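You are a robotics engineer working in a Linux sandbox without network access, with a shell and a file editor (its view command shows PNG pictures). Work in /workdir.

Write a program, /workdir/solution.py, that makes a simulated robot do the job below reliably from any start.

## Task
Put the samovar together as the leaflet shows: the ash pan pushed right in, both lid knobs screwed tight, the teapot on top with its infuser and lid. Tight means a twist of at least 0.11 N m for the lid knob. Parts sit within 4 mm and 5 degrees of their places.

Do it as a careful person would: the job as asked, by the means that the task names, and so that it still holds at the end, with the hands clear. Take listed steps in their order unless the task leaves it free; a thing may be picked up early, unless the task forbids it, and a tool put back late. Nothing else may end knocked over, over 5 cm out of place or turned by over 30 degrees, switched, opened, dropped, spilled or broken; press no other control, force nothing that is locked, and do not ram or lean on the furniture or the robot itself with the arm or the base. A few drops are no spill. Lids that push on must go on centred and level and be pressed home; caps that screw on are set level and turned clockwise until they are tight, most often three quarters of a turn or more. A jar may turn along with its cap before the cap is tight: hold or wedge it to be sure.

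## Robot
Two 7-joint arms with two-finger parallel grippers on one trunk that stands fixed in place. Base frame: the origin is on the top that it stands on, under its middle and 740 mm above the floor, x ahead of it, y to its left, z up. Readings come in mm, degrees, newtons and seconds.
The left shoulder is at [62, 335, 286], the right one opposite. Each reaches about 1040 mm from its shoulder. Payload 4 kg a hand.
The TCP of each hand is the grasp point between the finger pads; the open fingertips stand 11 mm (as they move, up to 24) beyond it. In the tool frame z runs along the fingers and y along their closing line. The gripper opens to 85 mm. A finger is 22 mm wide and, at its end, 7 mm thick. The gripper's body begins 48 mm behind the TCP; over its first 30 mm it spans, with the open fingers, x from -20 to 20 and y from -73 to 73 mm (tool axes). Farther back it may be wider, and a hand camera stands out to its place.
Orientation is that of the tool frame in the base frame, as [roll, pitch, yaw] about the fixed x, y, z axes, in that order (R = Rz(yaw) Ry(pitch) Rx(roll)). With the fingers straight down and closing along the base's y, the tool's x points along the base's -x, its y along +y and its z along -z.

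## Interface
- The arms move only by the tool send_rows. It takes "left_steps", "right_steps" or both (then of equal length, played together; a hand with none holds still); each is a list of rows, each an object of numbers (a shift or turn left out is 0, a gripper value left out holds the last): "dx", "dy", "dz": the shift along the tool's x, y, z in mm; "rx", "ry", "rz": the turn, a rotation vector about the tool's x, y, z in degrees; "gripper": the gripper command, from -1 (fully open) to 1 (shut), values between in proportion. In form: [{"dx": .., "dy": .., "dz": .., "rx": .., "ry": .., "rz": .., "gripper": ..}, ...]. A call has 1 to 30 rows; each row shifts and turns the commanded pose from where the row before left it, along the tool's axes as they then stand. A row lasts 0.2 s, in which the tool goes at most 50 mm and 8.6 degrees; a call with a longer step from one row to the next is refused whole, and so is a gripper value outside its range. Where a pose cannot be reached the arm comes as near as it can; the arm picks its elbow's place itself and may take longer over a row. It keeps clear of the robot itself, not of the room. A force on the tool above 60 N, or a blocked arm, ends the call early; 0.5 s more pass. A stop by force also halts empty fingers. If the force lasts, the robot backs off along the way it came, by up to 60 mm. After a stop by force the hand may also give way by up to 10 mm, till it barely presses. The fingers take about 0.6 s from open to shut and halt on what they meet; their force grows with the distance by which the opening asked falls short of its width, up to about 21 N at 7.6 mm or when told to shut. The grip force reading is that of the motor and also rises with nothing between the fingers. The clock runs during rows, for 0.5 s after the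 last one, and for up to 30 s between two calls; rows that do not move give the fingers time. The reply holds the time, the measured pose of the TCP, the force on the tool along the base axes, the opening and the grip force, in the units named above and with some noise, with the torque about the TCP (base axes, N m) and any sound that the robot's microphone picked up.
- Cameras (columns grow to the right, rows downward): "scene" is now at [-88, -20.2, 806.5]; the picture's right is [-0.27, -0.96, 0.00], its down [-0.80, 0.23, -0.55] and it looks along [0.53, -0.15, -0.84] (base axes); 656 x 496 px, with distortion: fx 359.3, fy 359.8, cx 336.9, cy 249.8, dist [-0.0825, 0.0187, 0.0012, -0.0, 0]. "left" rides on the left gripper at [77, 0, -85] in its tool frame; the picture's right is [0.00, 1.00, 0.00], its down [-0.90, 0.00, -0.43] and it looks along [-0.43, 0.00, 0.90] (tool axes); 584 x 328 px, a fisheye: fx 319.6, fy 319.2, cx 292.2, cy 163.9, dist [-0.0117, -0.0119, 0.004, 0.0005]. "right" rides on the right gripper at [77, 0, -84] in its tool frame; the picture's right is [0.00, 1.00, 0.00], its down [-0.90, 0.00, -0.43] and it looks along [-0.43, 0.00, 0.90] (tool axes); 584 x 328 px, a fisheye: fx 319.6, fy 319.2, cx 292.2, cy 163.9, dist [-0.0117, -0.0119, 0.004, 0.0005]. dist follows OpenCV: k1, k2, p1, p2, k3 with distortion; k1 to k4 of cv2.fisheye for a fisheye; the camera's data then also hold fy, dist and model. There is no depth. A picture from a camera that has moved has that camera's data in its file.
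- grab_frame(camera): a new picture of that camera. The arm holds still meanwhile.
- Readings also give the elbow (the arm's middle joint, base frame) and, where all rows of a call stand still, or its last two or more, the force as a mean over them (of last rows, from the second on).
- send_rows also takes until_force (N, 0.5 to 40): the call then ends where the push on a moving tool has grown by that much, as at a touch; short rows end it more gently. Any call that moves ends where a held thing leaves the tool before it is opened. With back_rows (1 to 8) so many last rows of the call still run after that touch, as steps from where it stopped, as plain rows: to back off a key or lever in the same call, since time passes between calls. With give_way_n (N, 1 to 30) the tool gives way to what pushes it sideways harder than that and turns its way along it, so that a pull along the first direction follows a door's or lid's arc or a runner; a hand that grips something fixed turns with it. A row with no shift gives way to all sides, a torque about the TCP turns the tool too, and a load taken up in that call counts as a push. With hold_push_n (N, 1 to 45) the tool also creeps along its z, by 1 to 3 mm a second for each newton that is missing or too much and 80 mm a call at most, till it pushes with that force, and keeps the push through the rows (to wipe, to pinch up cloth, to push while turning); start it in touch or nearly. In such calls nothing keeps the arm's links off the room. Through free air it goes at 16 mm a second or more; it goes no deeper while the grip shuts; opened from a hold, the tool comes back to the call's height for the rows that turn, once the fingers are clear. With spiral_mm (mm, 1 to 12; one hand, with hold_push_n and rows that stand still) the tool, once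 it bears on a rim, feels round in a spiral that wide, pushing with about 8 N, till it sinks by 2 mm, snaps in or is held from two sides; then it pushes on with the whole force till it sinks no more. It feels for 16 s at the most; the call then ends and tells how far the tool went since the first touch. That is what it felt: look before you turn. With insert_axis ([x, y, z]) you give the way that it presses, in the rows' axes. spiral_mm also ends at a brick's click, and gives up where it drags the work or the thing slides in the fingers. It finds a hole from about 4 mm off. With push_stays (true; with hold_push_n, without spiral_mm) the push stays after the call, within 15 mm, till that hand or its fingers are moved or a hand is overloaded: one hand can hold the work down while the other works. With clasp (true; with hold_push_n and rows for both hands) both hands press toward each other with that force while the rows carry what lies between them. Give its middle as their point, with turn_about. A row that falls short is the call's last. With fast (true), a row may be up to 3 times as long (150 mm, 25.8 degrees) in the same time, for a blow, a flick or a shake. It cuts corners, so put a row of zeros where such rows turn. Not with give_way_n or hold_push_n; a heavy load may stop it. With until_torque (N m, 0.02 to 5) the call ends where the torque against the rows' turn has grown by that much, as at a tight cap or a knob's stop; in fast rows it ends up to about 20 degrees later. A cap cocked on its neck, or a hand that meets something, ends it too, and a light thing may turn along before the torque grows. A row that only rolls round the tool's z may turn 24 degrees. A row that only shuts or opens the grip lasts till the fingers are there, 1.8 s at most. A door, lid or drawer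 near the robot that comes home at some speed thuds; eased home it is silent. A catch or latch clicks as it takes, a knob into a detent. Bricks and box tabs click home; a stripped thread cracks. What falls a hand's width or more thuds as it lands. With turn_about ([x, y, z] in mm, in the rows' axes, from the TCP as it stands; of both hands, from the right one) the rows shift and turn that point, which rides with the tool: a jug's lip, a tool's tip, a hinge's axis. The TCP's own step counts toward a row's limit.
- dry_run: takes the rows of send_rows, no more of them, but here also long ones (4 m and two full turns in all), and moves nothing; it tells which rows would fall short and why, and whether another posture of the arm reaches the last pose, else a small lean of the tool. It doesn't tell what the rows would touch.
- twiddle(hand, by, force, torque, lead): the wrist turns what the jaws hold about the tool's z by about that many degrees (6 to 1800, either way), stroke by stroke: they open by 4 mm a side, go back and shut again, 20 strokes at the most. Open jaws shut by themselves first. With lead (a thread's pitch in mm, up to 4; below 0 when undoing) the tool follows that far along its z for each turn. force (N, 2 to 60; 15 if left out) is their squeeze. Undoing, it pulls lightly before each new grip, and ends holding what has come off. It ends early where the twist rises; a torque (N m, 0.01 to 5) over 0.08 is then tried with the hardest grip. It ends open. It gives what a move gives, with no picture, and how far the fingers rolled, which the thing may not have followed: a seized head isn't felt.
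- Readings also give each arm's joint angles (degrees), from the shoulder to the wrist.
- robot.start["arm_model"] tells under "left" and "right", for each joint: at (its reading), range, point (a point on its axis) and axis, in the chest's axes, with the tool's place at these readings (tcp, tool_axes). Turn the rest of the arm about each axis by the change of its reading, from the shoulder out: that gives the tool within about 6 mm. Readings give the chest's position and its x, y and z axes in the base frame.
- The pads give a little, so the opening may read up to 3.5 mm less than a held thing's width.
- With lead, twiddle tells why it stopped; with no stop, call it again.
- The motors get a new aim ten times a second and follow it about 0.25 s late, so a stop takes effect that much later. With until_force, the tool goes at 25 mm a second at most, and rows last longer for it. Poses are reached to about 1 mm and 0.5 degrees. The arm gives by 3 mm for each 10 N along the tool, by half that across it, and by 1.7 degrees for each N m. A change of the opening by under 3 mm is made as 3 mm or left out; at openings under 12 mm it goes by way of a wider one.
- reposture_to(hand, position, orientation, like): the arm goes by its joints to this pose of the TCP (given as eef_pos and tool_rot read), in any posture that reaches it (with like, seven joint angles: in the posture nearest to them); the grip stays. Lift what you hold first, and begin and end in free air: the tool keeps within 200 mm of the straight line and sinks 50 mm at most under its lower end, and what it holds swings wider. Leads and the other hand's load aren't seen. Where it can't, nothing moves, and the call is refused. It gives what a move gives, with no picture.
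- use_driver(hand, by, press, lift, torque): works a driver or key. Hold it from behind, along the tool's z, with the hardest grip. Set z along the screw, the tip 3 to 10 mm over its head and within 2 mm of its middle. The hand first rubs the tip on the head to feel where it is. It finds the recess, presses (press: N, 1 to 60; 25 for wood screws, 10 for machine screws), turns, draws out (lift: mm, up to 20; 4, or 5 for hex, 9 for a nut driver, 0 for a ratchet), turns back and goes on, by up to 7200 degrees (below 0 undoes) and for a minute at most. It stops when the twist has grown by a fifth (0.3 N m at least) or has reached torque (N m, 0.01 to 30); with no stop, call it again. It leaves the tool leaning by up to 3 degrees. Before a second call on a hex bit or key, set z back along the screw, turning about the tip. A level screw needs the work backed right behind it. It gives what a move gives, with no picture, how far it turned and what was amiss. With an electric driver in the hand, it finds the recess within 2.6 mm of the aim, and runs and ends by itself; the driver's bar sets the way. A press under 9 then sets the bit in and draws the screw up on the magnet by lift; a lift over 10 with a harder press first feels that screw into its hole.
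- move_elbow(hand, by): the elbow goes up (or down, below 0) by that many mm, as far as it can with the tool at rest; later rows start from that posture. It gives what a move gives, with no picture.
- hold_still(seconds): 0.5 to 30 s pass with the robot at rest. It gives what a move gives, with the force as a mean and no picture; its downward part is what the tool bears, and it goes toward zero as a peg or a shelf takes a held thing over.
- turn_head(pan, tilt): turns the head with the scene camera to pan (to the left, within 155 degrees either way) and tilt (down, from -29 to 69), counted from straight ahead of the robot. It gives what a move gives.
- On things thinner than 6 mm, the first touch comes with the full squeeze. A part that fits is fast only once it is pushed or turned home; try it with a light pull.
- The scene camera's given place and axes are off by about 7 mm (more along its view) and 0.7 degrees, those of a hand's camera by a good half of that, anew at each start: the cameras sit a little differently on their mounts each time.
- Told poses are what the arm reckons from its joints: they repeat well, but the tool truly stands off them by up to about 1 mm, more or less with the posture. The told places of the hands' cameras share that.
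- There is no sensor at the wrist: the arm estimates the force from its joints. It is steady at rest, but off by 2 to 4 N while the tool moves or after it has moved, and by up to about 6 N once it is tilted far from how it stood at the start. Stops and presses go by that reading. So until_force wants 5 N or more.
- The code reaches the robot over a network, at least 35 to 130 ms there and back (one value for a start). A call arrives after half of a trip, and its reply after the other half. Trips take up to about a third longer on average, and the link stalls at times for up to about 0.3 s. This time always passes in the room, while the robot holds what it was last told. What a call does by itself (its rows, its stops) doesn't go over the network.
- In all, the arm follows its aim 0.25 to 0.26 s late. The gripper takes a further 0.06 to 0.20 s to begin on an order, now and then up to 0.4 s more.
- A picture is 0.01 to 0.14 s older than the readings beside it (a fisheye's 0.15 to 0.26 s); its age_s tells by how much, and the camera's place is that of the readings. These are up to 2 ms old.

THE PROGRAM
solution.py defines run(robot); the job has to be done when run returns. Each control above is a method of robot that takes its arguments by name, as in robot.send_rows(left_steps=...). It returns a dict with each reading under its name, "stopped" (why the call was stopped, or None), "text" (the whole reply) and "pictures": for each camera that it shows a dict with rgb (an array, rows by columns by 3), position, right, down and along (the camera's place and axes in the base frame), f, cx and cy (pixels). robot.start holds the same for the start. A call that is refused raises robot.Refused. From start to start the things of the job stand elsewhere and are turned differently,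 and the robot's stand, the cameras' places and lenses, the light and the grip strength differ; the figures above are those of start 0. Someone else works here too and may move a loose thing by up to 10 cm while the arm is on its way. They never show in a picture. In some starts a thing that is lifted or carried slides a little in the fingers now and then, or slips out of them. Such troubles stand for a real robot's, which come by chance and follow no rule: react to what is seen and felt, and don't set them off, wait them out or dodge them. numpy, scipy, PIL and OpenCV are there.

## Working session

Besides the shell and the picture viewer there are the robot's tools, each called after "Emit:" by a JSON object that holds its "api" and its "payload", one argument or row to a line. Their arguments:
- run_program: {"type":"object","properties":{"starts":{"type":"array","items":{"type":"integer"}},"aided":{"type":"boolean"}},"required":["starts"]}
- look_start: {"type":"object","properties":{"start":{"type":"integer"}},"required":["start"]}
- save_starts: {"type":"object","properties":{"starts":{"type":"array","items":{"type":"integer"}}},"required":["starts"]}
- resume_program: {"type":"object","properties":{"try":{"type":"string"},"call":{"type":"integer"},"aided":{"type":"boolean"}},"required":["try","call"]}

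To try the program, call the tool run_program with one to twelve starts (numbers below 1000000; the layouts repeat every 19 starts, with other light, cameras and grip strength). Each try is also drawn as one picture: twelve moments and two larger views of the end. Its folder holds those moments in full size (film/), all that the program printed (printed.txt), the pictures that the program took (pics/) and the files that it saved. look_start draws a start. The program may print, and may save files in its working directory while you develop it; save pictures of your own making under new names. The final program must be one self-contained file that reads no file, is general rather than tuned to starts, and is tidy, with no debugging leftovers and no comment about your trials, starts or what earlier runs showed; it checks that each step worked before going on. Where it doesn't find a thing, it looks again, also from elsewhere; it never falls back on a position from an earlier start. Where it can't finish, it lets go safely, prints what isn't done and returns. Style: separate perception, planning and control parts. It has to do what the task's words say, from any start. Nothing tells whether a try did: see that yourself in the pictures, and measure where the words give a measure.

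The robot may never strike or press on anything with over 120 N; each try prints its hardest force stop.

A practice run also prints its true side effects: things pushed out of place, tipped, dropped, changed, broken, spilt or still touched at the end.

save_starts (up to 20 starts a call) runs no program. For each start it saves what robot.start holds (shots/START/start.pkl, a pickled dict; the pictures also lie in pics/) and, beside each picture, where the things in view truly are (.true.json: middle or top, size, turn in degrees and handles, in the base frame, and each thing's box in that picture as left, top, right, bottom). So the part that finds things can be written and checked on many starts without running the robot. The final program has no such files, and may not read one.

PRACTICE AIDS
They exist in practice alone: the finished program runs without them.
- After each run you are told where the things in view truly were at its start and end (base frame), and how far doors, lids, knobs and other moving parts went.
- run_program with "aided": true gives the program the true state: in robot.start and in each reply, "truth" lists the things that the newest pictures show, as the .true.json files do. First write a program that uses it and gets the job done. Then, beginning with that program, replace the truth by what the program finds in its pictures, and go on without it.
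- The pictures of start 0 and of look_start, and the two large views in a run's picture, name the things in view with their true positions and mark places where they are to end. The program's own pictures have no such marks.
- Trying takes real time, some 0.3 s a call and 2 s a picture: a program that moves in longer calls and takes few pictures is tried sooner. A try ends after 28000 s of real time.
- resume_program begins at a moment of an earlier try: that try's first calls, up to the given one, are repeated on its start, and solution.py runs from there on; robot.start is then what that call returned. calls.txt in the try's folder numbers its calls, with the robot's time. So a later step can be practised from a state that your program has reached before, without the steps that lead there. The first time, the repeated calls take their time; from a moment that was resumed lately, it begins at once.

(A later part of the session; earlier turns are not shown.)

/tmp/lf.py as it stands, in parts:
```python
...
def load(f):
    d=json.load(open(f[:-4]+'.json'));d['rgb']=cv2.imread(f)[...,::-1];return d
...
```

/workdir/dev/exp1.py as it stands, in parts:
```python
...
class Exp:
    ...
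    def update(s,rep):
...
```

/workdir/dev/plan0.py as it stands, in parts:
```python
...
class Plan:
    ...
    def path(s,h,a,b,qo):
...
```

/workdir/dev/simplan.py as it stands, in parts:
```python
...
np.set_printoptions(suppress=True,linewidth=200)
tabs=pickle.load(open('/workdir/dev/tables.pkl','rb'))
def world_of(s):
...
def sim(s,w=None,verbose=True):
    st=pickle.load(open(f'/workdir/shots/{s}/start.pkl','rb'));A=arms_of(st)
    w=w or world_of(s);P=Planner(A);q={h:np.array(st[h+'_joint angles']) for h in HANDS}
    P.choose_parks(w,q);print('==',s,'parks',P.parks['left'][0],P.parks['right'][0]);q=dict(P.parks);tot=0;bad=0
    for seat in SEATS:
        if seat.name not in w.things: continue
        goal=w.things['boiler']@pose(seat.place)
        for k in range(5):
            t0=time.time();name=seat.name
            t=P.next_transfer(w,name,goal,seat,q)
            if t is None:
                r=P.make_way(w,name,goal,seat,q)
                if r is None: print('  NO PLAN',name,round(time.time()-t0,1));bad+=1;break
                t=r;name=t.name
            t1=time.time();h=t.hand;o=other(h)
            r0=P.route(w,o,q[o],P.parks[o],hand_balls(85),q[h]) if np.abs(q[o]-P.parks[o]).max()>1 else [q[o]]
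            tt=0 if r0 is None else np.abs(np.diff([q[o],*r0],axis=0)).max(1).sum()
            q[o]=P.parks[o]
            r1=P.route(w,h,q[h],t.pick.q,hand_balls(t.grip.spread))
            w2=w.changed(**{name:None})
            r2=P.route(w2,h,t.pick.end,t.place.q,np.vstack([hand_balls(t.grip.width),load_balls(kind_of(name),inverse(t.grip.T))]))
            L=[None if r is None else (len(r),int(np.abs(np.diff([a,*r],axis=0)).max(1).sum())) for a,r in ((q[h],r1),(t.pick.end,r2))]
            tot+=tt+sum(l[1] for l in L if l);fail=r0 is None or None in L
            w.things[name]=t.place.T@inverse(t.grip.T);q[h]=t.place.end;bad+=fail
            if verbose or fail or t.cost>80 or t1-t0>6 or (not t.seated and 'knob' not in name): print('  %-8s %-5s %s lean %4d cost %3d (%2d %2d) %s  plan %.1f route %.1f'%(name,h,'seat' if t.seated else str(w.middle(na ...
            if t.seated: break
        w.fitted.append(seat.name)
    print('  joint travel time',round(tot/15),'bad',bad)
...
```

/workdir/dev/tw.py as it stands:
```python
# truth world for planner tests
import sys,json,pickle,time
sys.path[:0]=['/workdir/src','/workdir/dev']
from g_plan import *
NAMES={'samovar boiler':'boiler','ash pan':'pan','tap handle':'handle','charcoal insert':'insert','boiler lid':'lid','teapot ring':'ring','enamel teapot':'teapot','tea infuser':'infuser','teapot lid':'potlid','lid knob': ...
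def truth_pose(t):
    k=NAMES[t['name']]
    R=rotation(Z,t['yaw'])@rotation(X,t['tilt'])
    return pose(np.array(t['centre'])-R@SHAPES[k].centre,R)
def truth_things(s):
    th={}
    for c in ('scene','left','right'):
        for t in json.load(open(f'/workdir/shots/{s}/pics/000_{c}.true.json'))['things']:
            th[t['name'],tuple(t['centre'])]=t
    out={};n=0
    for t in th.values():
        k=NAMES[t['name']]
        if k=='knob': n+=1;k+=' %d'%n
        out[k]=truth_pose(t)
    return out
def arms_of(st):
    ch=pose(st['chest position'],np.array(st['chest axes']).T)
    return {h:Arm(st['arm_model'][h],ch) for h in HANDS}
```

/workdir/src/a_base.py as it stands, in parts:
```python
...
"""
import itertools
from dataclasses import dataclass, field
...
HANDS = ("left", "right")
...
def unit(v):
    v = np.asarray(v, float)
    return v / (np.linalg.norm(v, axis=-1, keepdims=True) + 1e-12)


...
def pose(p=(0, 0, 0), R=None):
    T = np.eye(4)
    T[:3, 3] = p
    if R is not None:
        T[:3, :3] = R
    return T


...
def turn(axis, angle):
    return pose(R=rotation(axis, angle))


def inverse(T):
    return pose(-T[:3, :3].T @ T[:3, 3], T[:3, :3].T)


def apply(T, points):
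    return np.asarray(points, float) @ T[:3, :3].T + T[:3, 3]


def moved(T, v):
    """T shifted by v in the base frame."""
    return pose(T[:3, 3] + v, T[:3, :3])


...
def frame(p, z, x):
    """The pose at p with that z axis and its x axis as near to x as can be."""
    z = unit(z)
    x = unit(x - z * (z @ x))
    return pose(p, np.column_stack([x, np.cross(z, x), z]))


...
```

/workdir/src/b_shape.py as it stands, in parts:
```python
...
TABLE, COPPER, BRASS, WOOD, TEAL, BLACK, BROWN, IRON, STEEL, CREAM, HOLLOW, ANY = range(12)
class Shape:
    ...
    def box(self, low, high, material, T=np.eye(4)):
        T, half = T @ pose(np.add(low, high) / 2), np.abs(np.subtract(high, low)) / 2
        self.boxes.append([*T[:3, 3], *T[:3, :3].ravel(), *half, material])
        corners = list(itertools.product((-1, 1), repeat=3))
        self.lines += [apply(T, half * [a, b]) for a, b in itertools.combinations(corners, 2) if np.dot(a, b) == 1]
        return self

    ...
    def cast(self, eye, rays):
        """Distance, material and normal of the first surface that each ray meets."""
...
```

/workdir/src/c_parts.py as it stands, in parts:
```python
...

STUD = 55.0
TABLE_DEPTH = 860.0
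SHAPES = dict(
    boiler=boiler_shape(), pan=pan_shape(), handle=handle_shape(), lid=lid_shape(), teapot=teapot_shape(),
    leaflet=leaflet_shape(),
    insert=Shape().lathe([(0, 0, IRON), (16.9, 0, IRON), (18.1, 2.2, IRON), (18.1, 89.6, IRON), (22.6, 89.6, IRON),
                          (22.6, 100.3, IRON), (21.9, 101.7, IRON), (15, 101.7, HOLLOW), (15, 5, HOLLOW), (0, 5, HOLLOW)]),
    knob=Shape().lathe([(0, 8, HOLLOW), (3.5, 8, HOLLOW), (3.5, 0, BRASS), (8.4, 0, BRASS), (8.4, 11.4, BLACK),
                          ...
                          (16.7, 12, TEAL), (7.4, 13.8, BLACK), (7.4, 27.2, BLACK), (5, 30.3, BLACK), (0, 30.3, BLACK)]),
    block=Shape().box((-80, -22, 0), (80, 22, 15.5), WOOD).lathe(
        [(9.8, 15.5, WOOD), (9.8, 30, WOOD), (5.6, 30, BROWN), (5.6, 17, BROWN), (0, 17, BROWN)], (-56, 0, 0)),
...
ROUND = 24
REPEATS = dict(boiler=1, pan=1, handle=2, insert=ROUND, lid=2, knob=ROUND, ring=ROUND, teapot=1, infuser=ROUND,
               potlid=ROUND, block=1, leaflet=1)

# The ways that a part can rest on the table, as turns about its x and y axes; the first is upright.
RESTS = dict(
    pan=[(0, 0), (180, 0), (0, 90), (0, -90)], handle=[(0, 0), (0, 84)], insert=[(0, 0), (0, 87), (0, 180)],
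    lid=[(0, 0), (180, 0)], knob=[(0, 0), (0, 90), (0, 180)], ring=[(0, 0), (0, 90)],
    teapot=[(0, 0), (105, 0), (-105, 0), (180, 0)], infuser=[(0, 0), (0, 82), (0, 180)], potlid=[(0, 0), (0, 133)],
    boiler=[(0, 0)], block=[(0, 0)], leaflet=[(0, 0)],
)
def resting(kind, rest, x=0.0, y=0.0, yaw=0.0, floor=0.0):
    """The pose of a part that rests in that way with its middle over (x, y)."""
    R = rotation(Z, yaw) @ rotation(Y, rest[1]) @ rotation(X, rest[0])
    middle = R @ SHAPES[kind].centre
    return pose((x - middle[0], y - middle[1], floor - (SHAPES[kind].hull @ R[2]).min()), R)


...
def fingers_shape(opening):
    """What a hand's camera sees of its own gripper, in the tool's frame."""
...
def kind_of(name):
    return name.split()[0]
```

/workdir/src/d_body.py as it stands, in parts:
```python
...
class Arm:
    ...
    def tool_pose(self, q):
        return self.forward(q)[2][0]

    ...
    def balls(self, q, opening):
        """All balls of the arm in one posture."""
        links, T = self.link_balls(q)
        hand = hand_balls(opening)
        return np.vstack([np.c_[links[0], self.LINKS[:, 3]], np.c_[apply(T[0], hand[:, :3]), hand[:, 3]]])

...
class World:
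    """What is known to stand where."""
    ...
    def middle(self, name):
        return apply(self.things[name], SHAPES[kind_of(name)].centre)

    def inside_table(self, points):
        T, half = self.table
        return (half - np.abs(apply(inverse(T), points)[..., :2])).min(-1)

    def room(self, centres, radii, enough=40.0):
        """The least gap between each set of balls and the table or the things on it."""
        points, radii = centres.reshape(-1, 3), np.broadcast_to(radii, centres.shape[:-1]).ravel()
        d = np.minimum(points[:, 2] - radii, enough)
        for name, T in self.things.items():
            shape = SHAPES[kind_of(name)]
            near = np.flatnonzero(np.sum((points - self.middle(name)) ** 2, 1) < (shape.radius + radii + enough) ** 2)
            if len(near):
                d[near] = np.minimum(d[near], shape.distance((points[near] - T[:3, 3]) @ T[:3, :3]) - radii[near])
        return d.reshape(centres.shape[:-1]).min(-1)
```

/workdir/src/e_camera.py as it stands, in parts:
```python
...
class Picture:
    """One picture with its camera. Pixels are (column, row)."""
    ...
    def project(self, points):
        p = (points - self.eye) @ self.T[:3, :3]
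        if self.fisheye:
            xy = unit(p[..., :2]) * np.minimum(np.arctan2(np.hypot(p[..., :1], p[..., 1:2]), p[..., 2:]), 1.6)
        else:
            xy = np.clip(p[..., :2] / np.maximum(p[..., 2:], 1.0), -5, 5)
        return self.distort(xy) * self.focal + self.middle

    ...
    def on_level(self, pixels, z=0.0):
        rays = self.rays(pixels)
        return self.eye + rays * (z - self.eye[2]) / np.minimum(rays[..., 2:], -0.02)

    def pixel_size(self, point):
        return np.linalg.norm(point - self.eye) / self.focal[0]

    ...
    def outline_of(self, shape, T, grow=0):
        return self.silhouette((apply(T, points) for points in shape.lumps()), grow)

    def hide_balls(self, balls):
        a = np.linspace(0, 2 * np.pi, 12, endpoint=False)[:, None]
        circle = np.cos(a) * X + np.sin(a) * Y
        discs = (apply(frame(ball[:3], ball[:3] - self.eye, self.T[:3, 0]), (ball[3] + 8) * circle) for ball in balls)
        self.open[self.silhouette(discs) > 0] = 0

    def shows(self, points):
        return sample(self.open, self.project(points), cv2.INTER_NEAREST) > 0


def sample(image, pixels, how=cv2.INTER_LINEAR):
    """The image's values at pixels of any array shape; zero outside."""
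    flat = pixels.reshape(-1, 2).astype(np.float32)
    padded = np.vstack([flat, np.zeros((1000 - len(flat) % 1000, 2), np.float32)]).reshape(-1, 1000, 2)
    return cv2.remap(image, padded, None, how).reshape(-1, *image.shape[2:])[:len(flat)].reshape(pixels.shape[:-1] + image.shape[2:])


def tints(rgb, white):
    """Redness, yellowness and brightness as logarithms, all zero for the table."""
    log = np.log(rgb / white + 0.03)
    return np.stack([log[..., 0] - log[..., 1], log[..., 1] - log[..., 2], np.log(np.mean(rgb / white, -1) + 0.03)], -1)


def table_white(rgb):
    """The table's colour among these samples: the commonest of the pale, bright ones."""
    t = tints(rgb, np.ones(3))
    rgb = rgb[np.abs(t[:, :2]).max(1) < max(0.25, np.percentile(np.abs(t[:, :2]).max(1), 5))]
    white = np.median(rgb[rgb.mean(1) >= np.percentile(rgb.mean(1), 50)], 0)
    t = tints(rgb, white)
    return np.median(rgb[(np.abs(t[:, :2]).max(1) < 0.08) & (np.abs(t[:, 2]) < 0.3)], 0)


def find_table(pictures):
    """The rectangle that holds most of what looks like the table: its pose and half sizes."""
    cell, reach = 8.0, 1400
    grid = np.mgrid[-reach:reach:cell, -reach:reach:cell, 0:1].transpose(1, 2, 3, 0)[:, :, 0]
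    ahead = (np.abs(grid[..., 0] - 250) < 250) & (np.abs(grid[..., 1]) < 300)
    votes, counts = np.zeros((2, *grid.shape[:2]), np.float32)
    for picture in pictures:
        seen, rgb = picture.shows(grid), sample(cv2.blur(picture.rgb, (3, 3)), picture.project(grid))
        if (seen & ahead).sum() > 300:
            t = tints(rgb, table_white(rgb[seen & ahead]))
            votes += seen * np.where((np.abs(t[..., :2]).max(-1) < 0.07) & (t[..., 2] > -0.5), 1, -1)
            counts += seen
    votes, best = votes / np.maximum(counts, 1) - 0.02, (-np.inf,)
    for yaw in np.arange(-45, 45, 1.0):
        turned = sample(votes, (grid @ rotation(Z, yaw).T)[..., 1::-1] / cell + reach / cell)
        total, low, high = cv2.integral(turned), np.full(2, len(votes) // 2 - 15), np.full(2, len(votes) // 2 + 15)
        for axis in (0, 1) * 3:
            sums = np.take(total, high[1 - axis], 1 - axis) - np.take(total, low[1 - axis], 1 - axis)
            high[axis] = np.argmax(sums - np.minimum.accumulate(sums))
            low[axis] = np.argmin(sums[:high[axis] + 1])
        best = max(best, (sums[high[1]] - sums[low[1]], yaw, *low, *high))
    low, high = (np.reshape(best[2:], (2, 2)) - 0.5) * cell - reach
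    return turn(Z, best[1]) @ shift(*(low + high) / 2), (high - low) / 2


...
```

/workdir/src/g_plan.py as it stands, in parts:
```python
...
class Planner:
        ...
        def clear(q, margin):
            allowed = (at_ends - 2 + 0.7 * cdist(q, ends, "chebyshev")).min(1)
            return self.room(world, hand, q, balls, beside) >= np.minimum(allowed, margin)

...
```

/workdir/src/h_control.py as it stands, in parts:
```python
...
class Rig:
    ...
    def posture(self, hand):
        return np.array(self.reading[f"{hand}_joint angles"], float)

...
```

View /tmp/m.png

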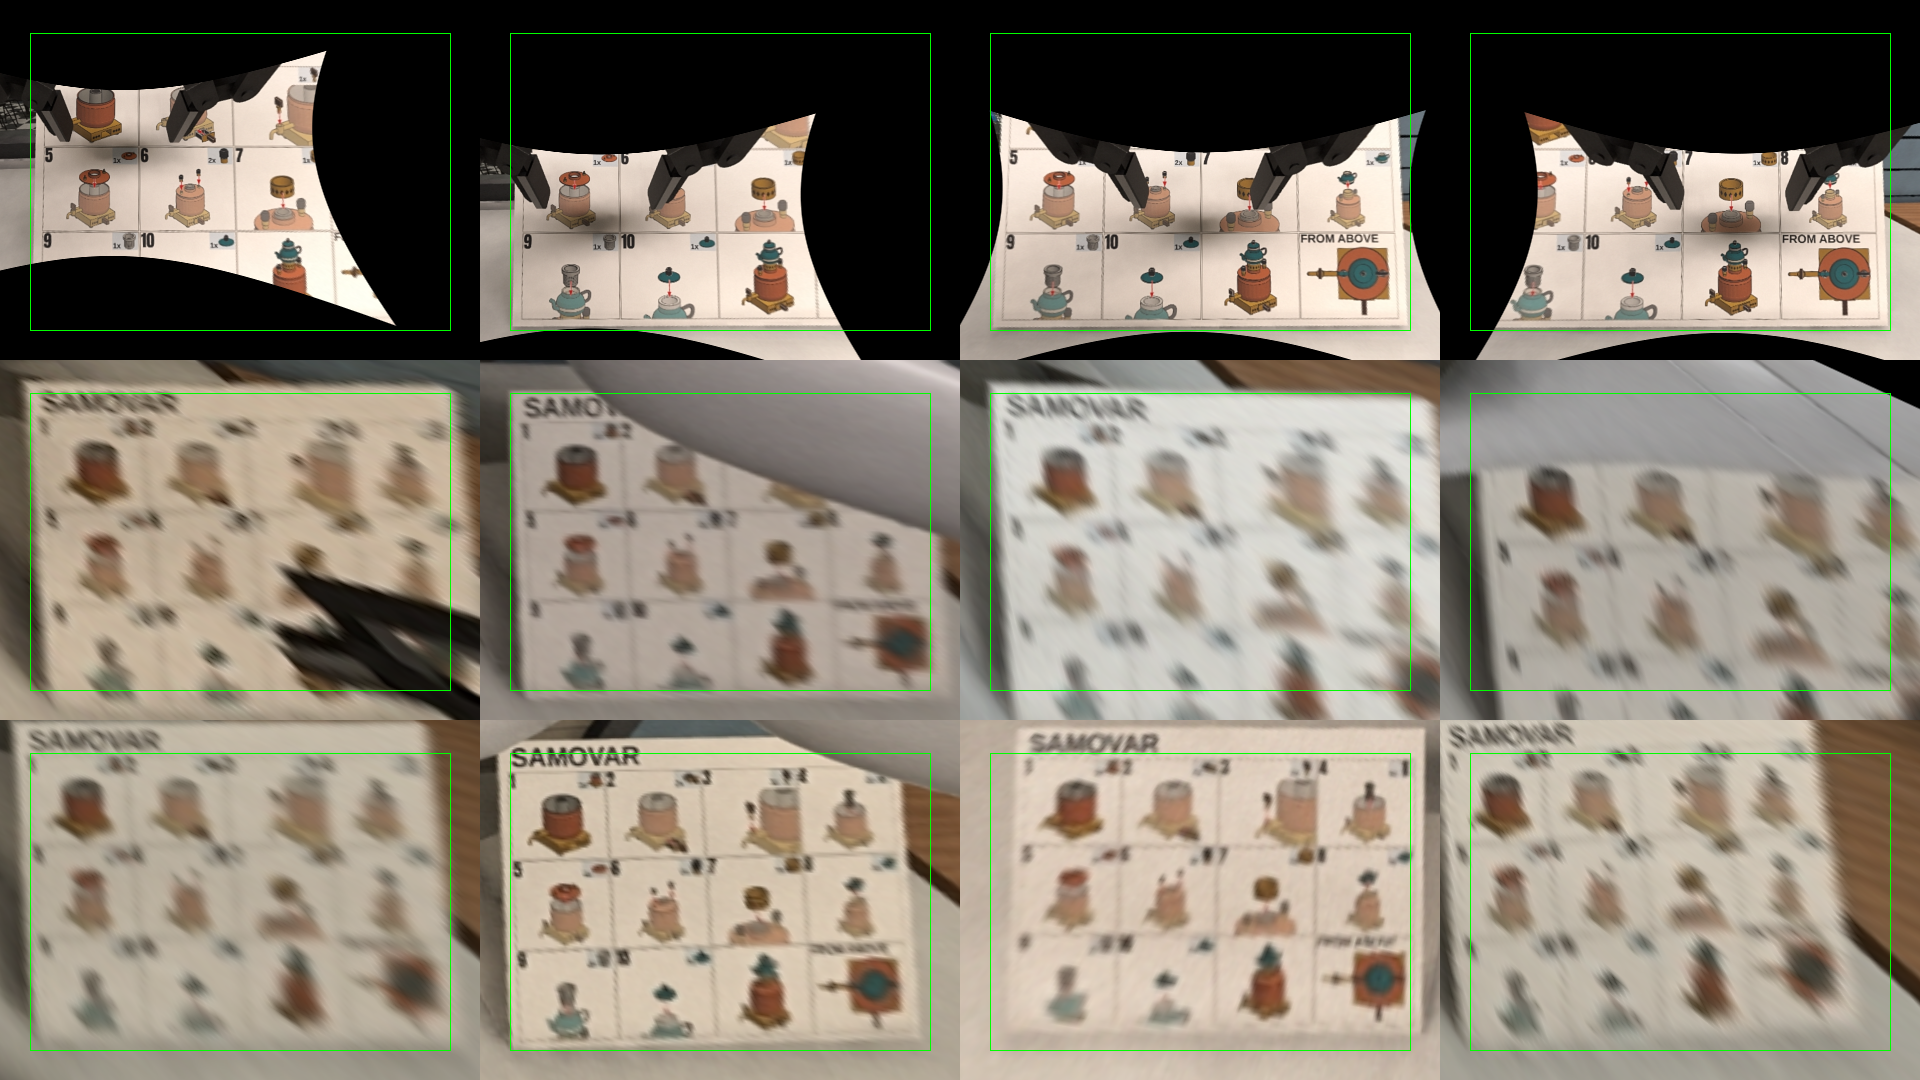

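```bash
cd /workdir && cat > src/f_vision.py <<'E'
from e_camera import *  # DEV


def cast_all(things, eye, rays):
    """Distance, material, normal and owner of the first surface that each ray meets."""
    depth, material = eye[2] / np.maximum(-rays[:, 2], 1e-3), np.full(len(rays), TABLE)
    normal, owner = np.tile(Z, (len(rays), 1)), np.full(len(rays), "", object)
    for name, T in things.items():
        d, m, n = SHAPES[kind_of(name)].cast(apply(inverse(T), eye), rays @ T[:3, :3])
        first = d < depth
        depth[first], material[first], normal[first], owner[first] = d[first], m[first], n[first] @ T[:3, :3].T, name
    return depth, material, normal, owner


class Faces:
    """Samples of one thing's surface that a picture should show, and the share of the thing that they are."""

    def __init__(self, picture, things, name):
        shape, T = SHAPES[kind_of(name)], things[name]
        corners = picture.project(apply(T, shape.skin))
        low, high = corners.min(0) - 2, corners.max(0) + 2
        self.step = max(1.0, np.sqrt(np.prod(high - low) / 1000))
        pixels = np.mgrid[low[0]:high[0]:self.step, low[1]:high[1]:self.step].reshape(2, -1).T
        rays = picture.rays(pixels)
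        depth, material, _ = shape.cast(apply(inverse(T), picture.eye), rays @ T[:3, :3])
        hit = np.flatnonzero(np.isfinite(depth))
        others = {each: pose for each, pose in things.items() if each != name}
        seen = hit[(cast_all(others, picture.eye, rays[hit])[0] > depth[hit] - 2) & picture.shows_at(pixels[hit])]
        self.points, self.pixels = picture.eye + rays[seen] * depth[seen, None], pixels[seen]
        self.material, self.share = material[seen], len(seen) / max(len(hit), 1)


class Edges:
    """Samples of one thing's edges that a picture should show."""

    def __init__(self, picture, things, name, spacing=None):
        shape, T, eye = SHAPES[kind_of(name)], things[name], picture.eye
        size = picture.pixel_size(apply(T, shape.centre))
        points, tangents = shape.edges(apply(inverse(T), eye), size * (spacing or np.clip(shape.radius / size / 20, 1.5, 4)))
        points, tangents = apply(T, points), tangents @ T[:3, :3].T
        sides = np.cross(unit(points - eye), tangents)
        keep = picture.shows(points) & (np.linalg.norm(sides, axis=1) > 0.3)
        points, tangents, sides = points[keep], tangents[keep], unit(sides[keep])
        rays = unit(np.vstack([unit(points - eye) + way * sides for way in (-3e-4, 3e-4)]))
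        depth, material, normal, _ = (np.array(np.split(each, 2)) for each in cast_all(things, eye, rays))
        depth = depth - np.linalg.norm(points - eye, axis=1)
        sharp = (np.abs(depth[0] - depth[1]) > 3) | (material[0] != material[1])
        keep = (depth.max(0) > -1.5) & (np.abs(depth.min(0)) < 5) & (sharp | (np.sum(normal[0] * normal[1], 1) < 0.7))
        self.points, self.materials = points[keep], material[:, keep]
        self.worth = np.where(sharp, CONTRAST[material[0], material[1]], 0.15)[keep]
        self.pixels = picture.project(self.points)
        self.along = unit(picture.project(self.points + 0.01 * tangents[keep]) - self.pixels)
        across = (picture.project(self.points + 0.01 * sides[keep]) - self.pixels) / 0.01
        across -= self.along * np.sum(across * self.along, 1, keepdims=True)
        self.across, self.slopes = unit(across), sides[keep] * np.linalg.norm(across, axis=1, keepdims=True)

    def matches(self, picture, reach):
        """Where steps in colour lie across each sample, in pixels, and how much each looks like that edge."""
        s = np.arange(-reach - 1.5, reach + 1.51, 0.5)
        line = self.pixels[:, None] + self.across[:, None] * s[:, None]
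        lines = np.array([sample(picture.light, line + k * self.along[:, None]) for k in (-1, 0, 1)])
        light = lines.mean(0)
        step = np.linalg.norm(light[:, 2:] - light[:, :-2], axis=2)
        slant = np.linalg.norm(lines[2] - lines[0], axis=2)[:, 3:-3] / 2
        before, peak, after = step[:, 1:-3], step[:, 2:-2], step[:, 3:-1]
        strength = (peak - slant) / (light[:, 3:-3].mean(2) + 0.005) ** 0.55
        strength *= (peak >= before) & (peak > after) & picture.shows_at(line[:, 3:-3])
        tint = sample(picture.tints, line)
        colours = suits(tint[:, :-6], self.materials[0, :, None]) + suits(tint[:, 6:], self.materials[1, :, None])
        offsets = s[3:-3] + np.clip(0.25 * (before - after) / np.minimum(before - 2 * peak + after, -1e-9), -0.3, 0.3)
        return offsets, np.clip((strength - 0.03) / 0.2, 0, 2) ** 0.7 * (0.3 + 0.35 * colours)

    def rates(self, pivot):
        """How many pixels the samples move for each shift and turn of the pivot's frame."""
        turning = np.radians(np.cross(self.points - pivot[:3, 3], self.slopes))
        return np.hstack([self.slopes @ pivot[:3, :3], turning @ pivot[:3, :3]])


@dataclass
class Group:
    """Things that move as one, and how far they may be off in shifts and turns of the pivot's frame."""
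    names: list
    pivot: np.ndarray
    freedom: tuple


def screw(x):
    return pose(x[:3], Rotation.from_rotvec(x[3:], degrees=True).as_matrix())


def adjust(pictures, things, groups, reaches=(5, 2.5), mount=np.zeros(6)):
    """Moves the groups till their edges lie on those in the pictures. Given a freedom, the camera's mount moves too."""
    spread, start = np.concatenate([*(group.freedom for group in groups), mount]) + 1e-4, dict(things)
    x, things, mounted = np.zeros(len(spread)), dict(things), [picture.T for picture in pictures]
    for reach in reaches:
        rates, offsets, strengths, worth = [], [], [], []
        for picture, (k, group) in itertools.product(pictures, enumerate(groups)):
            for name in group.names:
                edges = Edges(picture, things, name)
                J = np.zeros((len(edges.points), len(x)))
                J[:, 6 * k:6 * k + 6], J[:, -6:] = edges.rates(group.pivot), -edges.rates(picture.T)
                found, strength = edges.matches(picture, reach)
                rates.append(J), offsets.append(found + (J @ x)[:, None]), strengths.append(strength), worth.append(edges.worth)
        J, offsets, strengths, worth = map(np.concatenate, (rates, offsets, strengths, worth))
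        for width in np.geomspace(reach * 0.7, 0.6, 10):
            odds = strengths * np.exp(-0.5 * ((offsets - (J @ x)[:, None]) / width) ** 2)
            odds *= (worth / (odds.sum(1) + 0.15))[:, None]
            x = np.linalg.solve(J.T @ (J * odds.sum(1)[:, None]) + np.diag(spread ** -2.0), J.T @ np.sum(odds * offsets, 1))
        for k, group in enumerate(groups):
            change = group.pivot @ screw(x[6 * k:6 * k + 6]) @ inverse(group.pivot)
            things.update({name: change @ start[name] for name in group.names})
        for picture, T in zip(pictures, mounted):
            picture.T = T @ screw(x[-6:])
    return things


@dataclass
class Verdict:
    """How much of a thing is in view, and how well its edges and colours agree with the picture."""
    share: float
    edges: float
    colours: float

    @property
    def quality(self):
        return self.edges * self.colours


def judge(picture, things, name):
    faces, edges = Faces(picture, things, name), Edges(picture, things, name)
    if len(faces.points) < 10 or len(edges.points) < 10:
        return Verdict(0.0, 0.0, 0.0)
    offsets, strengths = edges.matches(picture, 2.0)
    support = np.minimum(2 * strengths, 1) * np.exp(-0.5 * (offsets / 1.2) ** 2)
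    colours = suits(sample(picture.tints, faces.pixels), faces.material)
    return Verdict(faces.share, np.average(support.max(1), weights=edges.worth), colours.mean())


class Evidence:
    """For each pixel, what speaks for each material and for edges of six directions, beyond the things known."""

    def __init__(self, picture, things):
        self.picture = picture
        self.likely = np.array([likelihood(picture.tints, material) for material in range(ANY)])
        self.known = np.logaddexp(self.likely[TABLE], -2.5)
        self.clear = picture.open > 0
        smooth = cv2.GaussianBlur(picture.rgb, (0, 0), 0.7)
        dx, dy = (cv2.Sobel(smooth, -1, *way, scale=1 / 8) / (smooth.mean(2, keepdims=True) + 0.2) for way in ((1, 0), (0, 1)))
        steps = [np.abs(dx * np.cos(a) + dy * np.sin(a)).max(2) for a in np.arange(6, dtype=np.float32) * np.pi / 6]
        self.steps = np.array([cv2.GaussianBlur(np.clip(18 * (step - across) - 0.2, 0, 1.3), (0, 0), 0.8) - 0.25
                               for step, across in zip(steps, steps[3:] + steps[:3])])
        self.stack = None
        for name, T in things.items():
            self.explain(name, T)

    def explain(self, name, T):
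        shape = SHAPES[kind_of(name)]
        covered = self.picture.outline_of(shape, T, 1) > 0
        if name == "block":
            self.known[covered] = np.logaddexp(self.likely[WOOD][covered], -2.5)
            self.steps[:, covered] *= 0.5
        else:
            self.clear &= ~covered
        self.stack = None

    def at(self, channels, pixels):
        if self.stack is None:
            self.stack = np.concatenate([np.clip((self.likely - self.known) / 2, -1, 1), self.steps]) * self.clear
            self.stack[[STEEL, CREAM]] = 0
            self.stack[:, [0, -1]] = self.stack[:, :, [0, -1]] = 0
        height, width = self.clear.shape
        columns, rows = (np.clip(pixels[..., i] + 0.5, 0, end - 1).astype(np.int32) for i, end in enumerate((width, height)))
        return self.stack.ravel()[(channels * height + rows) * width + columns]

    def slide(self, kind, T, step, count):
        """The best of the poses that lie on a level grid about T, after its score."""
        picture, things = self.picture.unmasked(), {kind: T}
        faces = Faces(picture, things, kind)
        edges = Edges(picture, things, kind, 1.5 * faces.step)
        plain = faces.material < ANY
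        direction = np.round(np.arctan2(edges.across[:, 1], edges.across[:, 0]) * 6 / np.pi).astype(int) % 6
        points, channels = np.vstack([faces.points[plain], edges.points]), np.r_[faces.material[plain], ANY + direction]
        weights = np.r_[np.full(plain.sum(), faces.step), 5 * edges.worth] * faces.step
        offsets = step * np.mgrid[-count:count + 1, -count:count + 1].reshape(2, -1).T
        pixels = picture.project(points)
        rates = np.array([(picture.project(points + axis) - pixels).ravel() for axis in (X, Y)])
        scores = self.at(channels, pixels + (offsets @ rates).reshape(len(offsets), -1, 2)) @ weights
        return scores.max(), moved(T, [*offsets[scores.argmax()], 0])

    def best_near(self, kind, rest, spot, span):
        """The best pose of a part that rests in that way within span of a spot on its floor, after its score."""
        size = self.picture.pixel_size(spot)
        period = 360 if rest != (0, 0) and rest != (0, 180) else 0 if REPEATS[kind] == ROUND else 360 / REPEATS[kind]
        yaws, turn_step = np.arange(0, period or 1, 20), 20 * bool(period)
        step = max(1.3 * size, span / 10)
        best = max((self.slide(kind, resting(kind, rest, spot[0], spot[1], yaw, spot[2]), step, int(span / step) + 1)
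                    for yaw in yaws), key=lambda found: found[0])
        for _ in range(2):
            step, turn_step = max(0.5 * size, step / 2.5), turn_step / 3
            about = pose(apply(best[1], SHAPES[kind].centre))
            best = max((self.slide(kind, about @ turn(Z, yaw) @ inverse(about) @ best[1], step, 4)
                        for yaw in {-turn_step, 0, turn_step}), key=lambda found: found[0])
        return best

    def seeds(self, kind, world):
        """Spots on the table or the block where the part's colours gather."""
        shape, (T, half), cell = SHAPES[kind], world.table, 4.0
        grid = apply(T, np.mgrid[-half[0]:half[0]:cell, -half[1]:half[1]:cell, 0:1].transpose(1, 2, 3, 0)[:, :, 0])
        grid[..., 2] = world.floor(grid)
        pixels = self.picture.project(grid + shape.centre[2] * Z)
        signs = np.maximum(0, np.max([self.at(material, pixels) for material in SIGNS[kind]], 0))
        signs = ndimage.gaussian_filter(signs, shape.radius / cell / 3.5)
        peaks = (signs == ndimage.maximum_filter(signs, int(shape.radius / cell) | 1)) & (signs > 0.1)
        return grid[peaks][np.argsort(-signs[peaks])]


def level_group(world, name, shift=8.0, yaw=10.0):
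    """A thing on its own, free to shift and turn on its floor."""
    return Group([name], pose(world.middle(name)), (shift, shift, 0, 0, 0, yaw))
E
python3 - <<'E'
import re
p='/workdir/src/e_camera.py';s=open(p).read()
s=s.replace('''    def shows(self, points):
        return sample(self.open, self.project(points), cv2.INTER_NEAREST) > 0
''','''    def shows_at(self, pixels):
        return sample(self.open, pixels, cv2.INTER_NEAREST) > 0

    def shows(self, points):
        return self.shows_at(self.project(points))

    def unmasked(self):
        twin = copy.copy(self)
        twin.open = np.ones_like(self.open)
        return twin

    def balance(self, world, white=None):
        """Takes the table's colour as white, or the one given if little of the table shows."""
        pixels = np.mgrid[0:self.open.shape[1]:5, 0:self.open.shape[0]:5].reshape(2, -1).T.astype(float)
        points, smooth = self.on_level(pixels), cv2.GaussianBlur(self.rgb, (0, 0), 0.7)
        bare = (world.inside_table(points) > 20) & self.shows_at(pixels)
        bare[bare] = cast_all(world.things, self.eye, self.rays(pixels[bare]))[1] == TABLE
        if bare.sum() > 150 or white is None:
            white = table_white(sample(smooth, pixels[bare] if bare.sum() > 150 else pixels))
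        self.white, self.tints = white, tints(smooth, white).astype(np.float32)
        self.light = cv2.GaussianBlur(self.rgb ** 2.2, (0, 0), 0.6)
''')
s=s.replace('''def table_white(rgb):''','''# The mean and the spread of each material's tints.
TINTS = np.array([
    [(0.00, 0.00, -0.15), (0.035, 0.04, 0.4)], [(0.56, 0.48, -0.75), (0.13, 0.17, 0.55)],
    [(0.26, 0.85, -1.10), (0.08, 0.27, 0.65)], [(0.22, 0.32, -0.50), (0.05, 0.07, 0.4)],
    [(-0.6, -0.1, -0.70), (0.35, 0.10, 0.50)], [(0.06, 0.06, -2.00), (0.10, 0.12, 0.6)],
    [(0.25, 0.13, -1.70), (0.12, 0.12, 0.50)], [(0.04, 0.04, -1.15), (0.07, 0.08, 0.5)],
    [(0.00, 0.00, -0.30), (0.06, 0.06, 0.45)], [(0.02, 0.03, -0.15), (0.06, 0.06, 0.45)],
    [(0.10, 0.10, -2.30), (0.20, 0.25, 0.60)], [(0.00, 0.00, -1.00), (9.00, 9.00, 9.0)],
], np.float32)

# How plainly an edge between two materials shows.
CONTRAST = np.clip(0.3 + cdist(*[TINTS[:, 0] * (1.5, 1.5, 0.7)] * 2), 0, 1)


def misfit(tint, material):
    return np.sum(((tint - TINTS[material, 0]) / TINTS[material, 1]) ** 2, -1)


def suits(tint, material):
    """From 0 to 1, how well tints suit a material."""
    return 1 / (1 + (misfit(tint, material) / 12) ** 2)


def likelihood(tint, material):
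    return np.maximum(-misfit(tint, material) / 2 - np.log(15.75 * np.prod(TINTS[material, 1])), -5)


def table_white(rgb):''')
v=open('/workdir/src/f_vision.py').read()
i=v.index('def cast_all');j=v.index('class Faces')
s=s.replace('def sample(image',v[i:j]+'def sample(image');v=v[:i]+v[j:]
open(p,'w').write(s);open('/workdir/src/f_vision.py','w').write(v)
p='/workdir/src/a_base.py';s=open(p).read();s=s.replace('import itertools','import copy\nimport itertools');open(p,'w').write(s)
p='/workdir/src/d_body.py';s=open(p).read()
s=s.replace('''    def room(self, centres''','''    def floor(self, points):
        """The height of what a loose part would rest on at these points."""
        if "block" not in self.things:
            return np.zeros(points.shape[:-1])
        return BLOCK[2] * (np.abs(apply(inverse(self.things["block"]), points)[..., :2]) < BLOCK[:2]).all(-1)

    def room(self, centres''');open(p,'w').write(s)
p='/workdir/src/c_parts.py';s=open(p).read()
s=s.replace('STUD = 55.0\n','STUD = 55.0\nBLOCK = np.array([80, 22, 15.5])\n').replace('box((-80, -22, 0), (80, 22, 15.5), WOOD)','box(BLOCK * (-1, -1, 0), BLOCK, WOOD)')
s=s.replace('# The ways that a part can rest','''# The materials that give a thing away.
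SIGNS = dict(boiler=[COPPER, BRASS, HOLLOW, IRON], lid=[COPPER], block=[WOOD], teapot=[TEAL], potlid=[TEAL], ring=[BRASS],
             pan=[BLACK, BROWN], insert=[IRON, HOLLOW], infuser=[IRON], knob=[BLACK, BRASS], handle=[BROWN, BRASS])

# The ways that a part can rest''');open(p,'w').write(s)
E
cat > dev/vt.py <<'E'
# vision test helpers
from tw import *
from f_vision import *
import warnings;warnings.simplefilter('ignore')
np.set_printoptions(suppress=True,linewidth=200,precision=2)
tabs=pickle.load(open('/workdir/dev/tables.pkl','rb'))
def start(s): return pickle.load(open(f'/workdir/shots/{s}/start.pkl','rb'))
def masked(cam,data,A,q,op,tool=None,mount=np.eye(4)):
    p=Picture(cam,data,mount)
    for h in HANDS:
        b=A[h].balls(q[h],op[h])
        if h==cam:
            p.hide_balls(b[:14]);p.open[p.outline_of(fingers_shape(op[h]),tool if tool is not None else A[h].tool_pose(q[h]),5)>0]=0
        else: p.hide_balls(b)
    p.open[:3]=p.open[-3:]=0;p.open[:,:3]=p.open[:,-3:]=0
    return p
def start_pic(s,cam):
    st=start(s);A=arms_of(st)
    return masked(cam,st['pictures'][cam],A,{h:np.array(st[h+'_joint angles']) for h in HANDS},{h:85. for h in HANDS})
def overlay(p,things,names=None,sc=2,col=(0,255,0)):
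    im=cv2.resize((255*p.rgb[...,::-1]**.8).astype(np.uint8),None,fx=sc,fy=sc,interpolation=cv2.INTER_CUBIC)
    im[cv2.resize(p.open,None,fx=sc,fy=sc,interpolation=0)==0,0]=120
    for n in names or things:
        if n in('mast','wall'): continue
        e=Edges(p,things,n)
        for u,w in zip((e.pixels+.5)*sc-.5,e.worth): cv2.circle(im,(int(u[0]*16),int(u[1]*16)),10,col if w>.2 else (255,0,255),-1,cv2.LINE_AA,4)
    return im
def crop(p,things,n,S=300,txt=''):
    sh=SHAPES[kind_of(n)];T=things[n];e=Edges(p,things,n)
    P=p.project(apply(T,sh.hull));c=(P.max(0)+P.min(0))/2;h=(P.max(0)-P.min(0)).max()*.6+4;sc=S/2/h
    M=np.array([[sc,0,S/2-sc*c[0]],[0,sc,S/2-sc*c[1]]])
    im=cv2.warpAffine((255*p.rgb[...,::-1]**.7).astype(np.uint8),M,(S,S),flags=cv2.INTER_CUBIC)
    for u,w in zip(e.pixels@M[:,:2].T+M[:,2],e.worth): cv2.circle(im,(int(u[0]*16),int(u[1]*16)),13,(0,255,0) if w>.2 else (255,0,255),-1,cv2.LINE_AA,4)
    for i,t in enumerate(txt.split('\n')): cv2.putText(im,t,(3,13+14*i),0,.45,(0,0,0),3);cv2.putText(im,t,(3,13+14*i),0,.45,(0,255,255),1)
    return im
def sheet(ims,cols,out='/tmp/m.png'):
    H=max(i.shape[0] for i in ims);W=max(i.shape[1] for i in ims)
    ims=[cv2.copyMakeBorder(i,0,H-i.shape[0],0,W-i.shape[1],0) for i in ims];ims=ims+[ims[0]*0]*(-len(ims)%cols)
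    cv2.imwrite(out,np.vstack([np.hstack(ims[i:i+cols]) for i in range(0,len(ims),cols)]))
E
cat > /tmp/t1.py <<'E'
import sys;sys.path[:0]=['/workdir/src','/workdir/dev']
from vt import *
ims=[]
for s in map(int,sys.argv[1:]):
    p=start_pic(s,'scene');w=World();w.table=tabs[s];th=truth_things(s);w.things['leaflet']=th['leaflet']
    t=time.time();p.balance(w);E=Evidence(p,w.things);print('ev',time.time()-t)
    for n in 'boiler,lid,block,teapot,ring,potlid,pan,insert,infuser,knob 1,knob 2,handle'.split(','):
        k=kind_of(n);t=time.time();S=E.seeds(k,w)[:4]
        c=[E.best_near(k,r,sp,SHAPES[k].radius*.6+4) for sp in S for r in (RESTS[k][:2] if k=='knob' else RESTS[k][:1])]
        if not c: print(n,'none');continue
        c.sort(key=lambda x:-x[0]);t1=time.time();w.things[n]=c[0][1];w.things=adjust([p],w.things,[level_group(w,n)],(3,2));v=judge(p,w.things,n)
        tr=min((apply(T,SHAPES[k].centre) for m,T in th.items() if kind_of(m)==k),key=lambda c:np.linalg.norm(c-w.middle(n)),default=np.zeros(3))
        print(s,n,len(S),np.round([x[0] for x in c[:3]]),'t %.2f %.2f'%(t1-t,time.time()-t1),'%.2f %.2f %.2f'%(v.share,v.edges,v.colours),(w.middle(n)-tr).round())
        ims.append(crop(p,w.things,n,160,'%d %s\n%.2f %.2f'%(s,n,v.edges,v.colours)));E.explain(n,w.things[n])
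sheet(ims,12)
E
python3 /tmp/t1.py 0 1 2 3
```

```text
ev 0.35646986961364746
0 boiler 4 [4063.  540.  254.] t 1.89 0.05 0.00 0.00 0.00 [-82.   2.  -0.]
0 lid 3 [194. 157.  92.] t 0.43 0.02 0.00 0.00 0.00 [1063. -322.   -0.]
0 block 4 [1228.  460.  459.] t 0.83 0.01 0.00 0.00 0.00 [ 4. -2. -0.]
0 teapot 4 [858. 348. 325.] t 0.91 0.02 0.00 0.00 0.00 [ 5. -5. -0.]
0 ring 4 [131. 126. 126.] t 0.07 0.01 0.00 0.00 0.00 [668. -68.  -0.]
0 potlid 3 [ 255.  -13. -178.] t 0.07 0.01 0.00 0.00 0.00 [ 3. -6. -1.]
0 pan 4 [531. 143.  57.] t 0.68 0.02 0.00 0.00 0.00 [ 2. -4. -0.]
0 insert 4 [463. 460. 398.] t 0.11 0.01 0.00 0.00 0.00 [281. 472.  -0.]
0 infuser 4 [137.  72.  14.] t 0.08 0.02 0.00 0.00 0.00 [-320.  219.   -1.]
0 knob 1 4 [58. 56. 52.] t 0.30 0.01 0.00 0.00 0.00 [731. 241.  -1.]
0 knob 2 4 [83. 63. 52.] t 0.31 0.01 0.00 0.00 0.00 [125. 370.  -1.]
0 handle 4 [42. 35. 33.] t 0.21 0.01 0.00 0.00 0.00 [371. 257.  -1.]
ev 0.30535149574279785
1 boiler 4 [3607. 1063.  489.] t 1.76 0.04 0.00 0.00 0.00 [-39. -42.  -0.]
1 lid 2 [389. 212.] t 0.32 0.02 0.00 0.00 0.00 [956. 267.  -0.]
1 block 4 [512. 210. -68.] t 0.83 0.01 0.00 0.00 0.00 [913. -60.  -0.]
1 teapot 2 [441. -59.] t 0.64 0.03 0.00 0.00 0.00 [ 6. -3. -0.]
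1 ring 4 [543. 540. 144.] t 0.08 0.01 0.00 0.00 0.00 [ 5. -4. -0.]
1 potlid 1 [292.] t 0.09 0.01 0.00 0.00 0.00 [ 1.  1. -1.]
1 pan 4 [543. 124.  45.] t 0.80 0.03 0.00 0.00 0.00 [ 1.  4. -0.]
1 insert 4 [152. 113.  92.] t 0.10 0.01 0.00 0.00 0.00 [1057. -147.   -0.]
1 infuser 4 [46. 40. 28.] t 0.09 0.02 0.00 0.00 0.00 [-297. -254.   -1.]
1 knob 1 4 [51. 45. 33.] t 0.34 0.01 0.00 0.00 0.00 [861. 377.  -1.]
1 knob 2 4 [45. 33. 30.] t 0.35 0.01 0.00 0.00 0.00 [297. 207.  -1.]
1 handle 4 [ 19.  17. -15.] t 0.22 0.01 0.00 0.00 0.00 [738. 171.  -1.]
ev 0.43334436416625977
2 boiler 4 [818. 562.  79.] t 1.88 0.04 0.00 0.00 0.00 [ 70. -14.  -0.]
2 lid 2 [286.  83.] t 0.31 0.02 0.00 0.00 0.00 [635. 858.  -0.]
2 block 4 [ 609.  416. -250.] t 0.90 0.01 0.00 0.00 0.00 [476. 838.  -0.]
2 teapot 2 [268. -60.] t 0.56 0.02 0.00 0.00 0.00 [17. -6. -0.]
2 ring 4 [366. 363.  86.] t 0.09 0.01 0.00 0.00 0.00 [13. -8. -0.]
2 potlid 3 [249. -16. -90.] t 0.07 0.01 0.00 0.00 0.00 [ 20. -11.  -1.]
2 pan 3 [805.  73.  38.] t 0.56 0.02 0.00 0.00 0.00 [ 11. -11.  -0.]
2 insert 4 [262. -66. -80.] t 0.10 0.02 0.00 0.00 0.00 [16. -6. -0.]
2 infuser 4 [10.  1.  1.] t 0.07 0.01 0.00 0.00 0.00 [ 14. 504.  -1.]
2 knob 1 4 [74. 68. 68.] t 0.32 0.01 0.00 0.00 0.00 [578. 480.  -1.]
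2 knob 2 4 [68. 62.  1.] t 0.32 0.01 0.00 0.00 0.00 [628. 418.  -1.]
2 handle 4 [42.  1.  0.] t 0.22 0.01 0.00 0.00 0.00 [724. 592.  -1.]
ev 0.2890021800994873
3 boiler 4 [1980. 1345. 1307.] t 1.74 0.05 0.00 0.00 0.00 [-320.  444.   -0.]
3 lid 3 [520. 358. 173.] t 0.47 0.02 0.00 0.00 0.00 [445. 965.  -0.]
3 block 4 [725. 678. 561.] t 0.80 0.01 0.00 0.00 0.00 [319. 935.  -0.]
3 teapot 2 [916. -83.] t 0.54 0.02 0.00 0.00 0.00 [ 26. -16.  -0.]
3 ring 4 [221. 156.   7.] t 0.09 0.01 0.00 0.00 0.00 [ 15. -15.  -0.]
3 potlid 1 [379.] t 0.04 0.01 0.00 0.00 0.00 [ 18. -16.  -1.]
3 pan 4 [470. 438. 435.] t 1.04 0.02 0.00 0.00 0.00 [-44. -21.  -0.]
3 insert 4 [375. 257. 249.] t 0.10 0.01 0.00 0.00 0.00 [-453. -677.   -0.]
3 infuser 4 [159. 156. 123.] t 0.08 0.01 0.00 0.00 0.00 [-173. -159.   -1.]
3 knob 1 4 [90. 72. 49.] t 0.39 0.01 0.00 0.00 0.00 [ -1. 210.  -1.]
3 knob 2 4 [49. 25. 21.] t 0.38 0.01 0.00 0.00 0.00 [142. 810.  -1.]
3 handle 4 [75. 73. 63.] t 0.22 0.01 0.00 0.00 0.00 [518. 697.  -1.]
```

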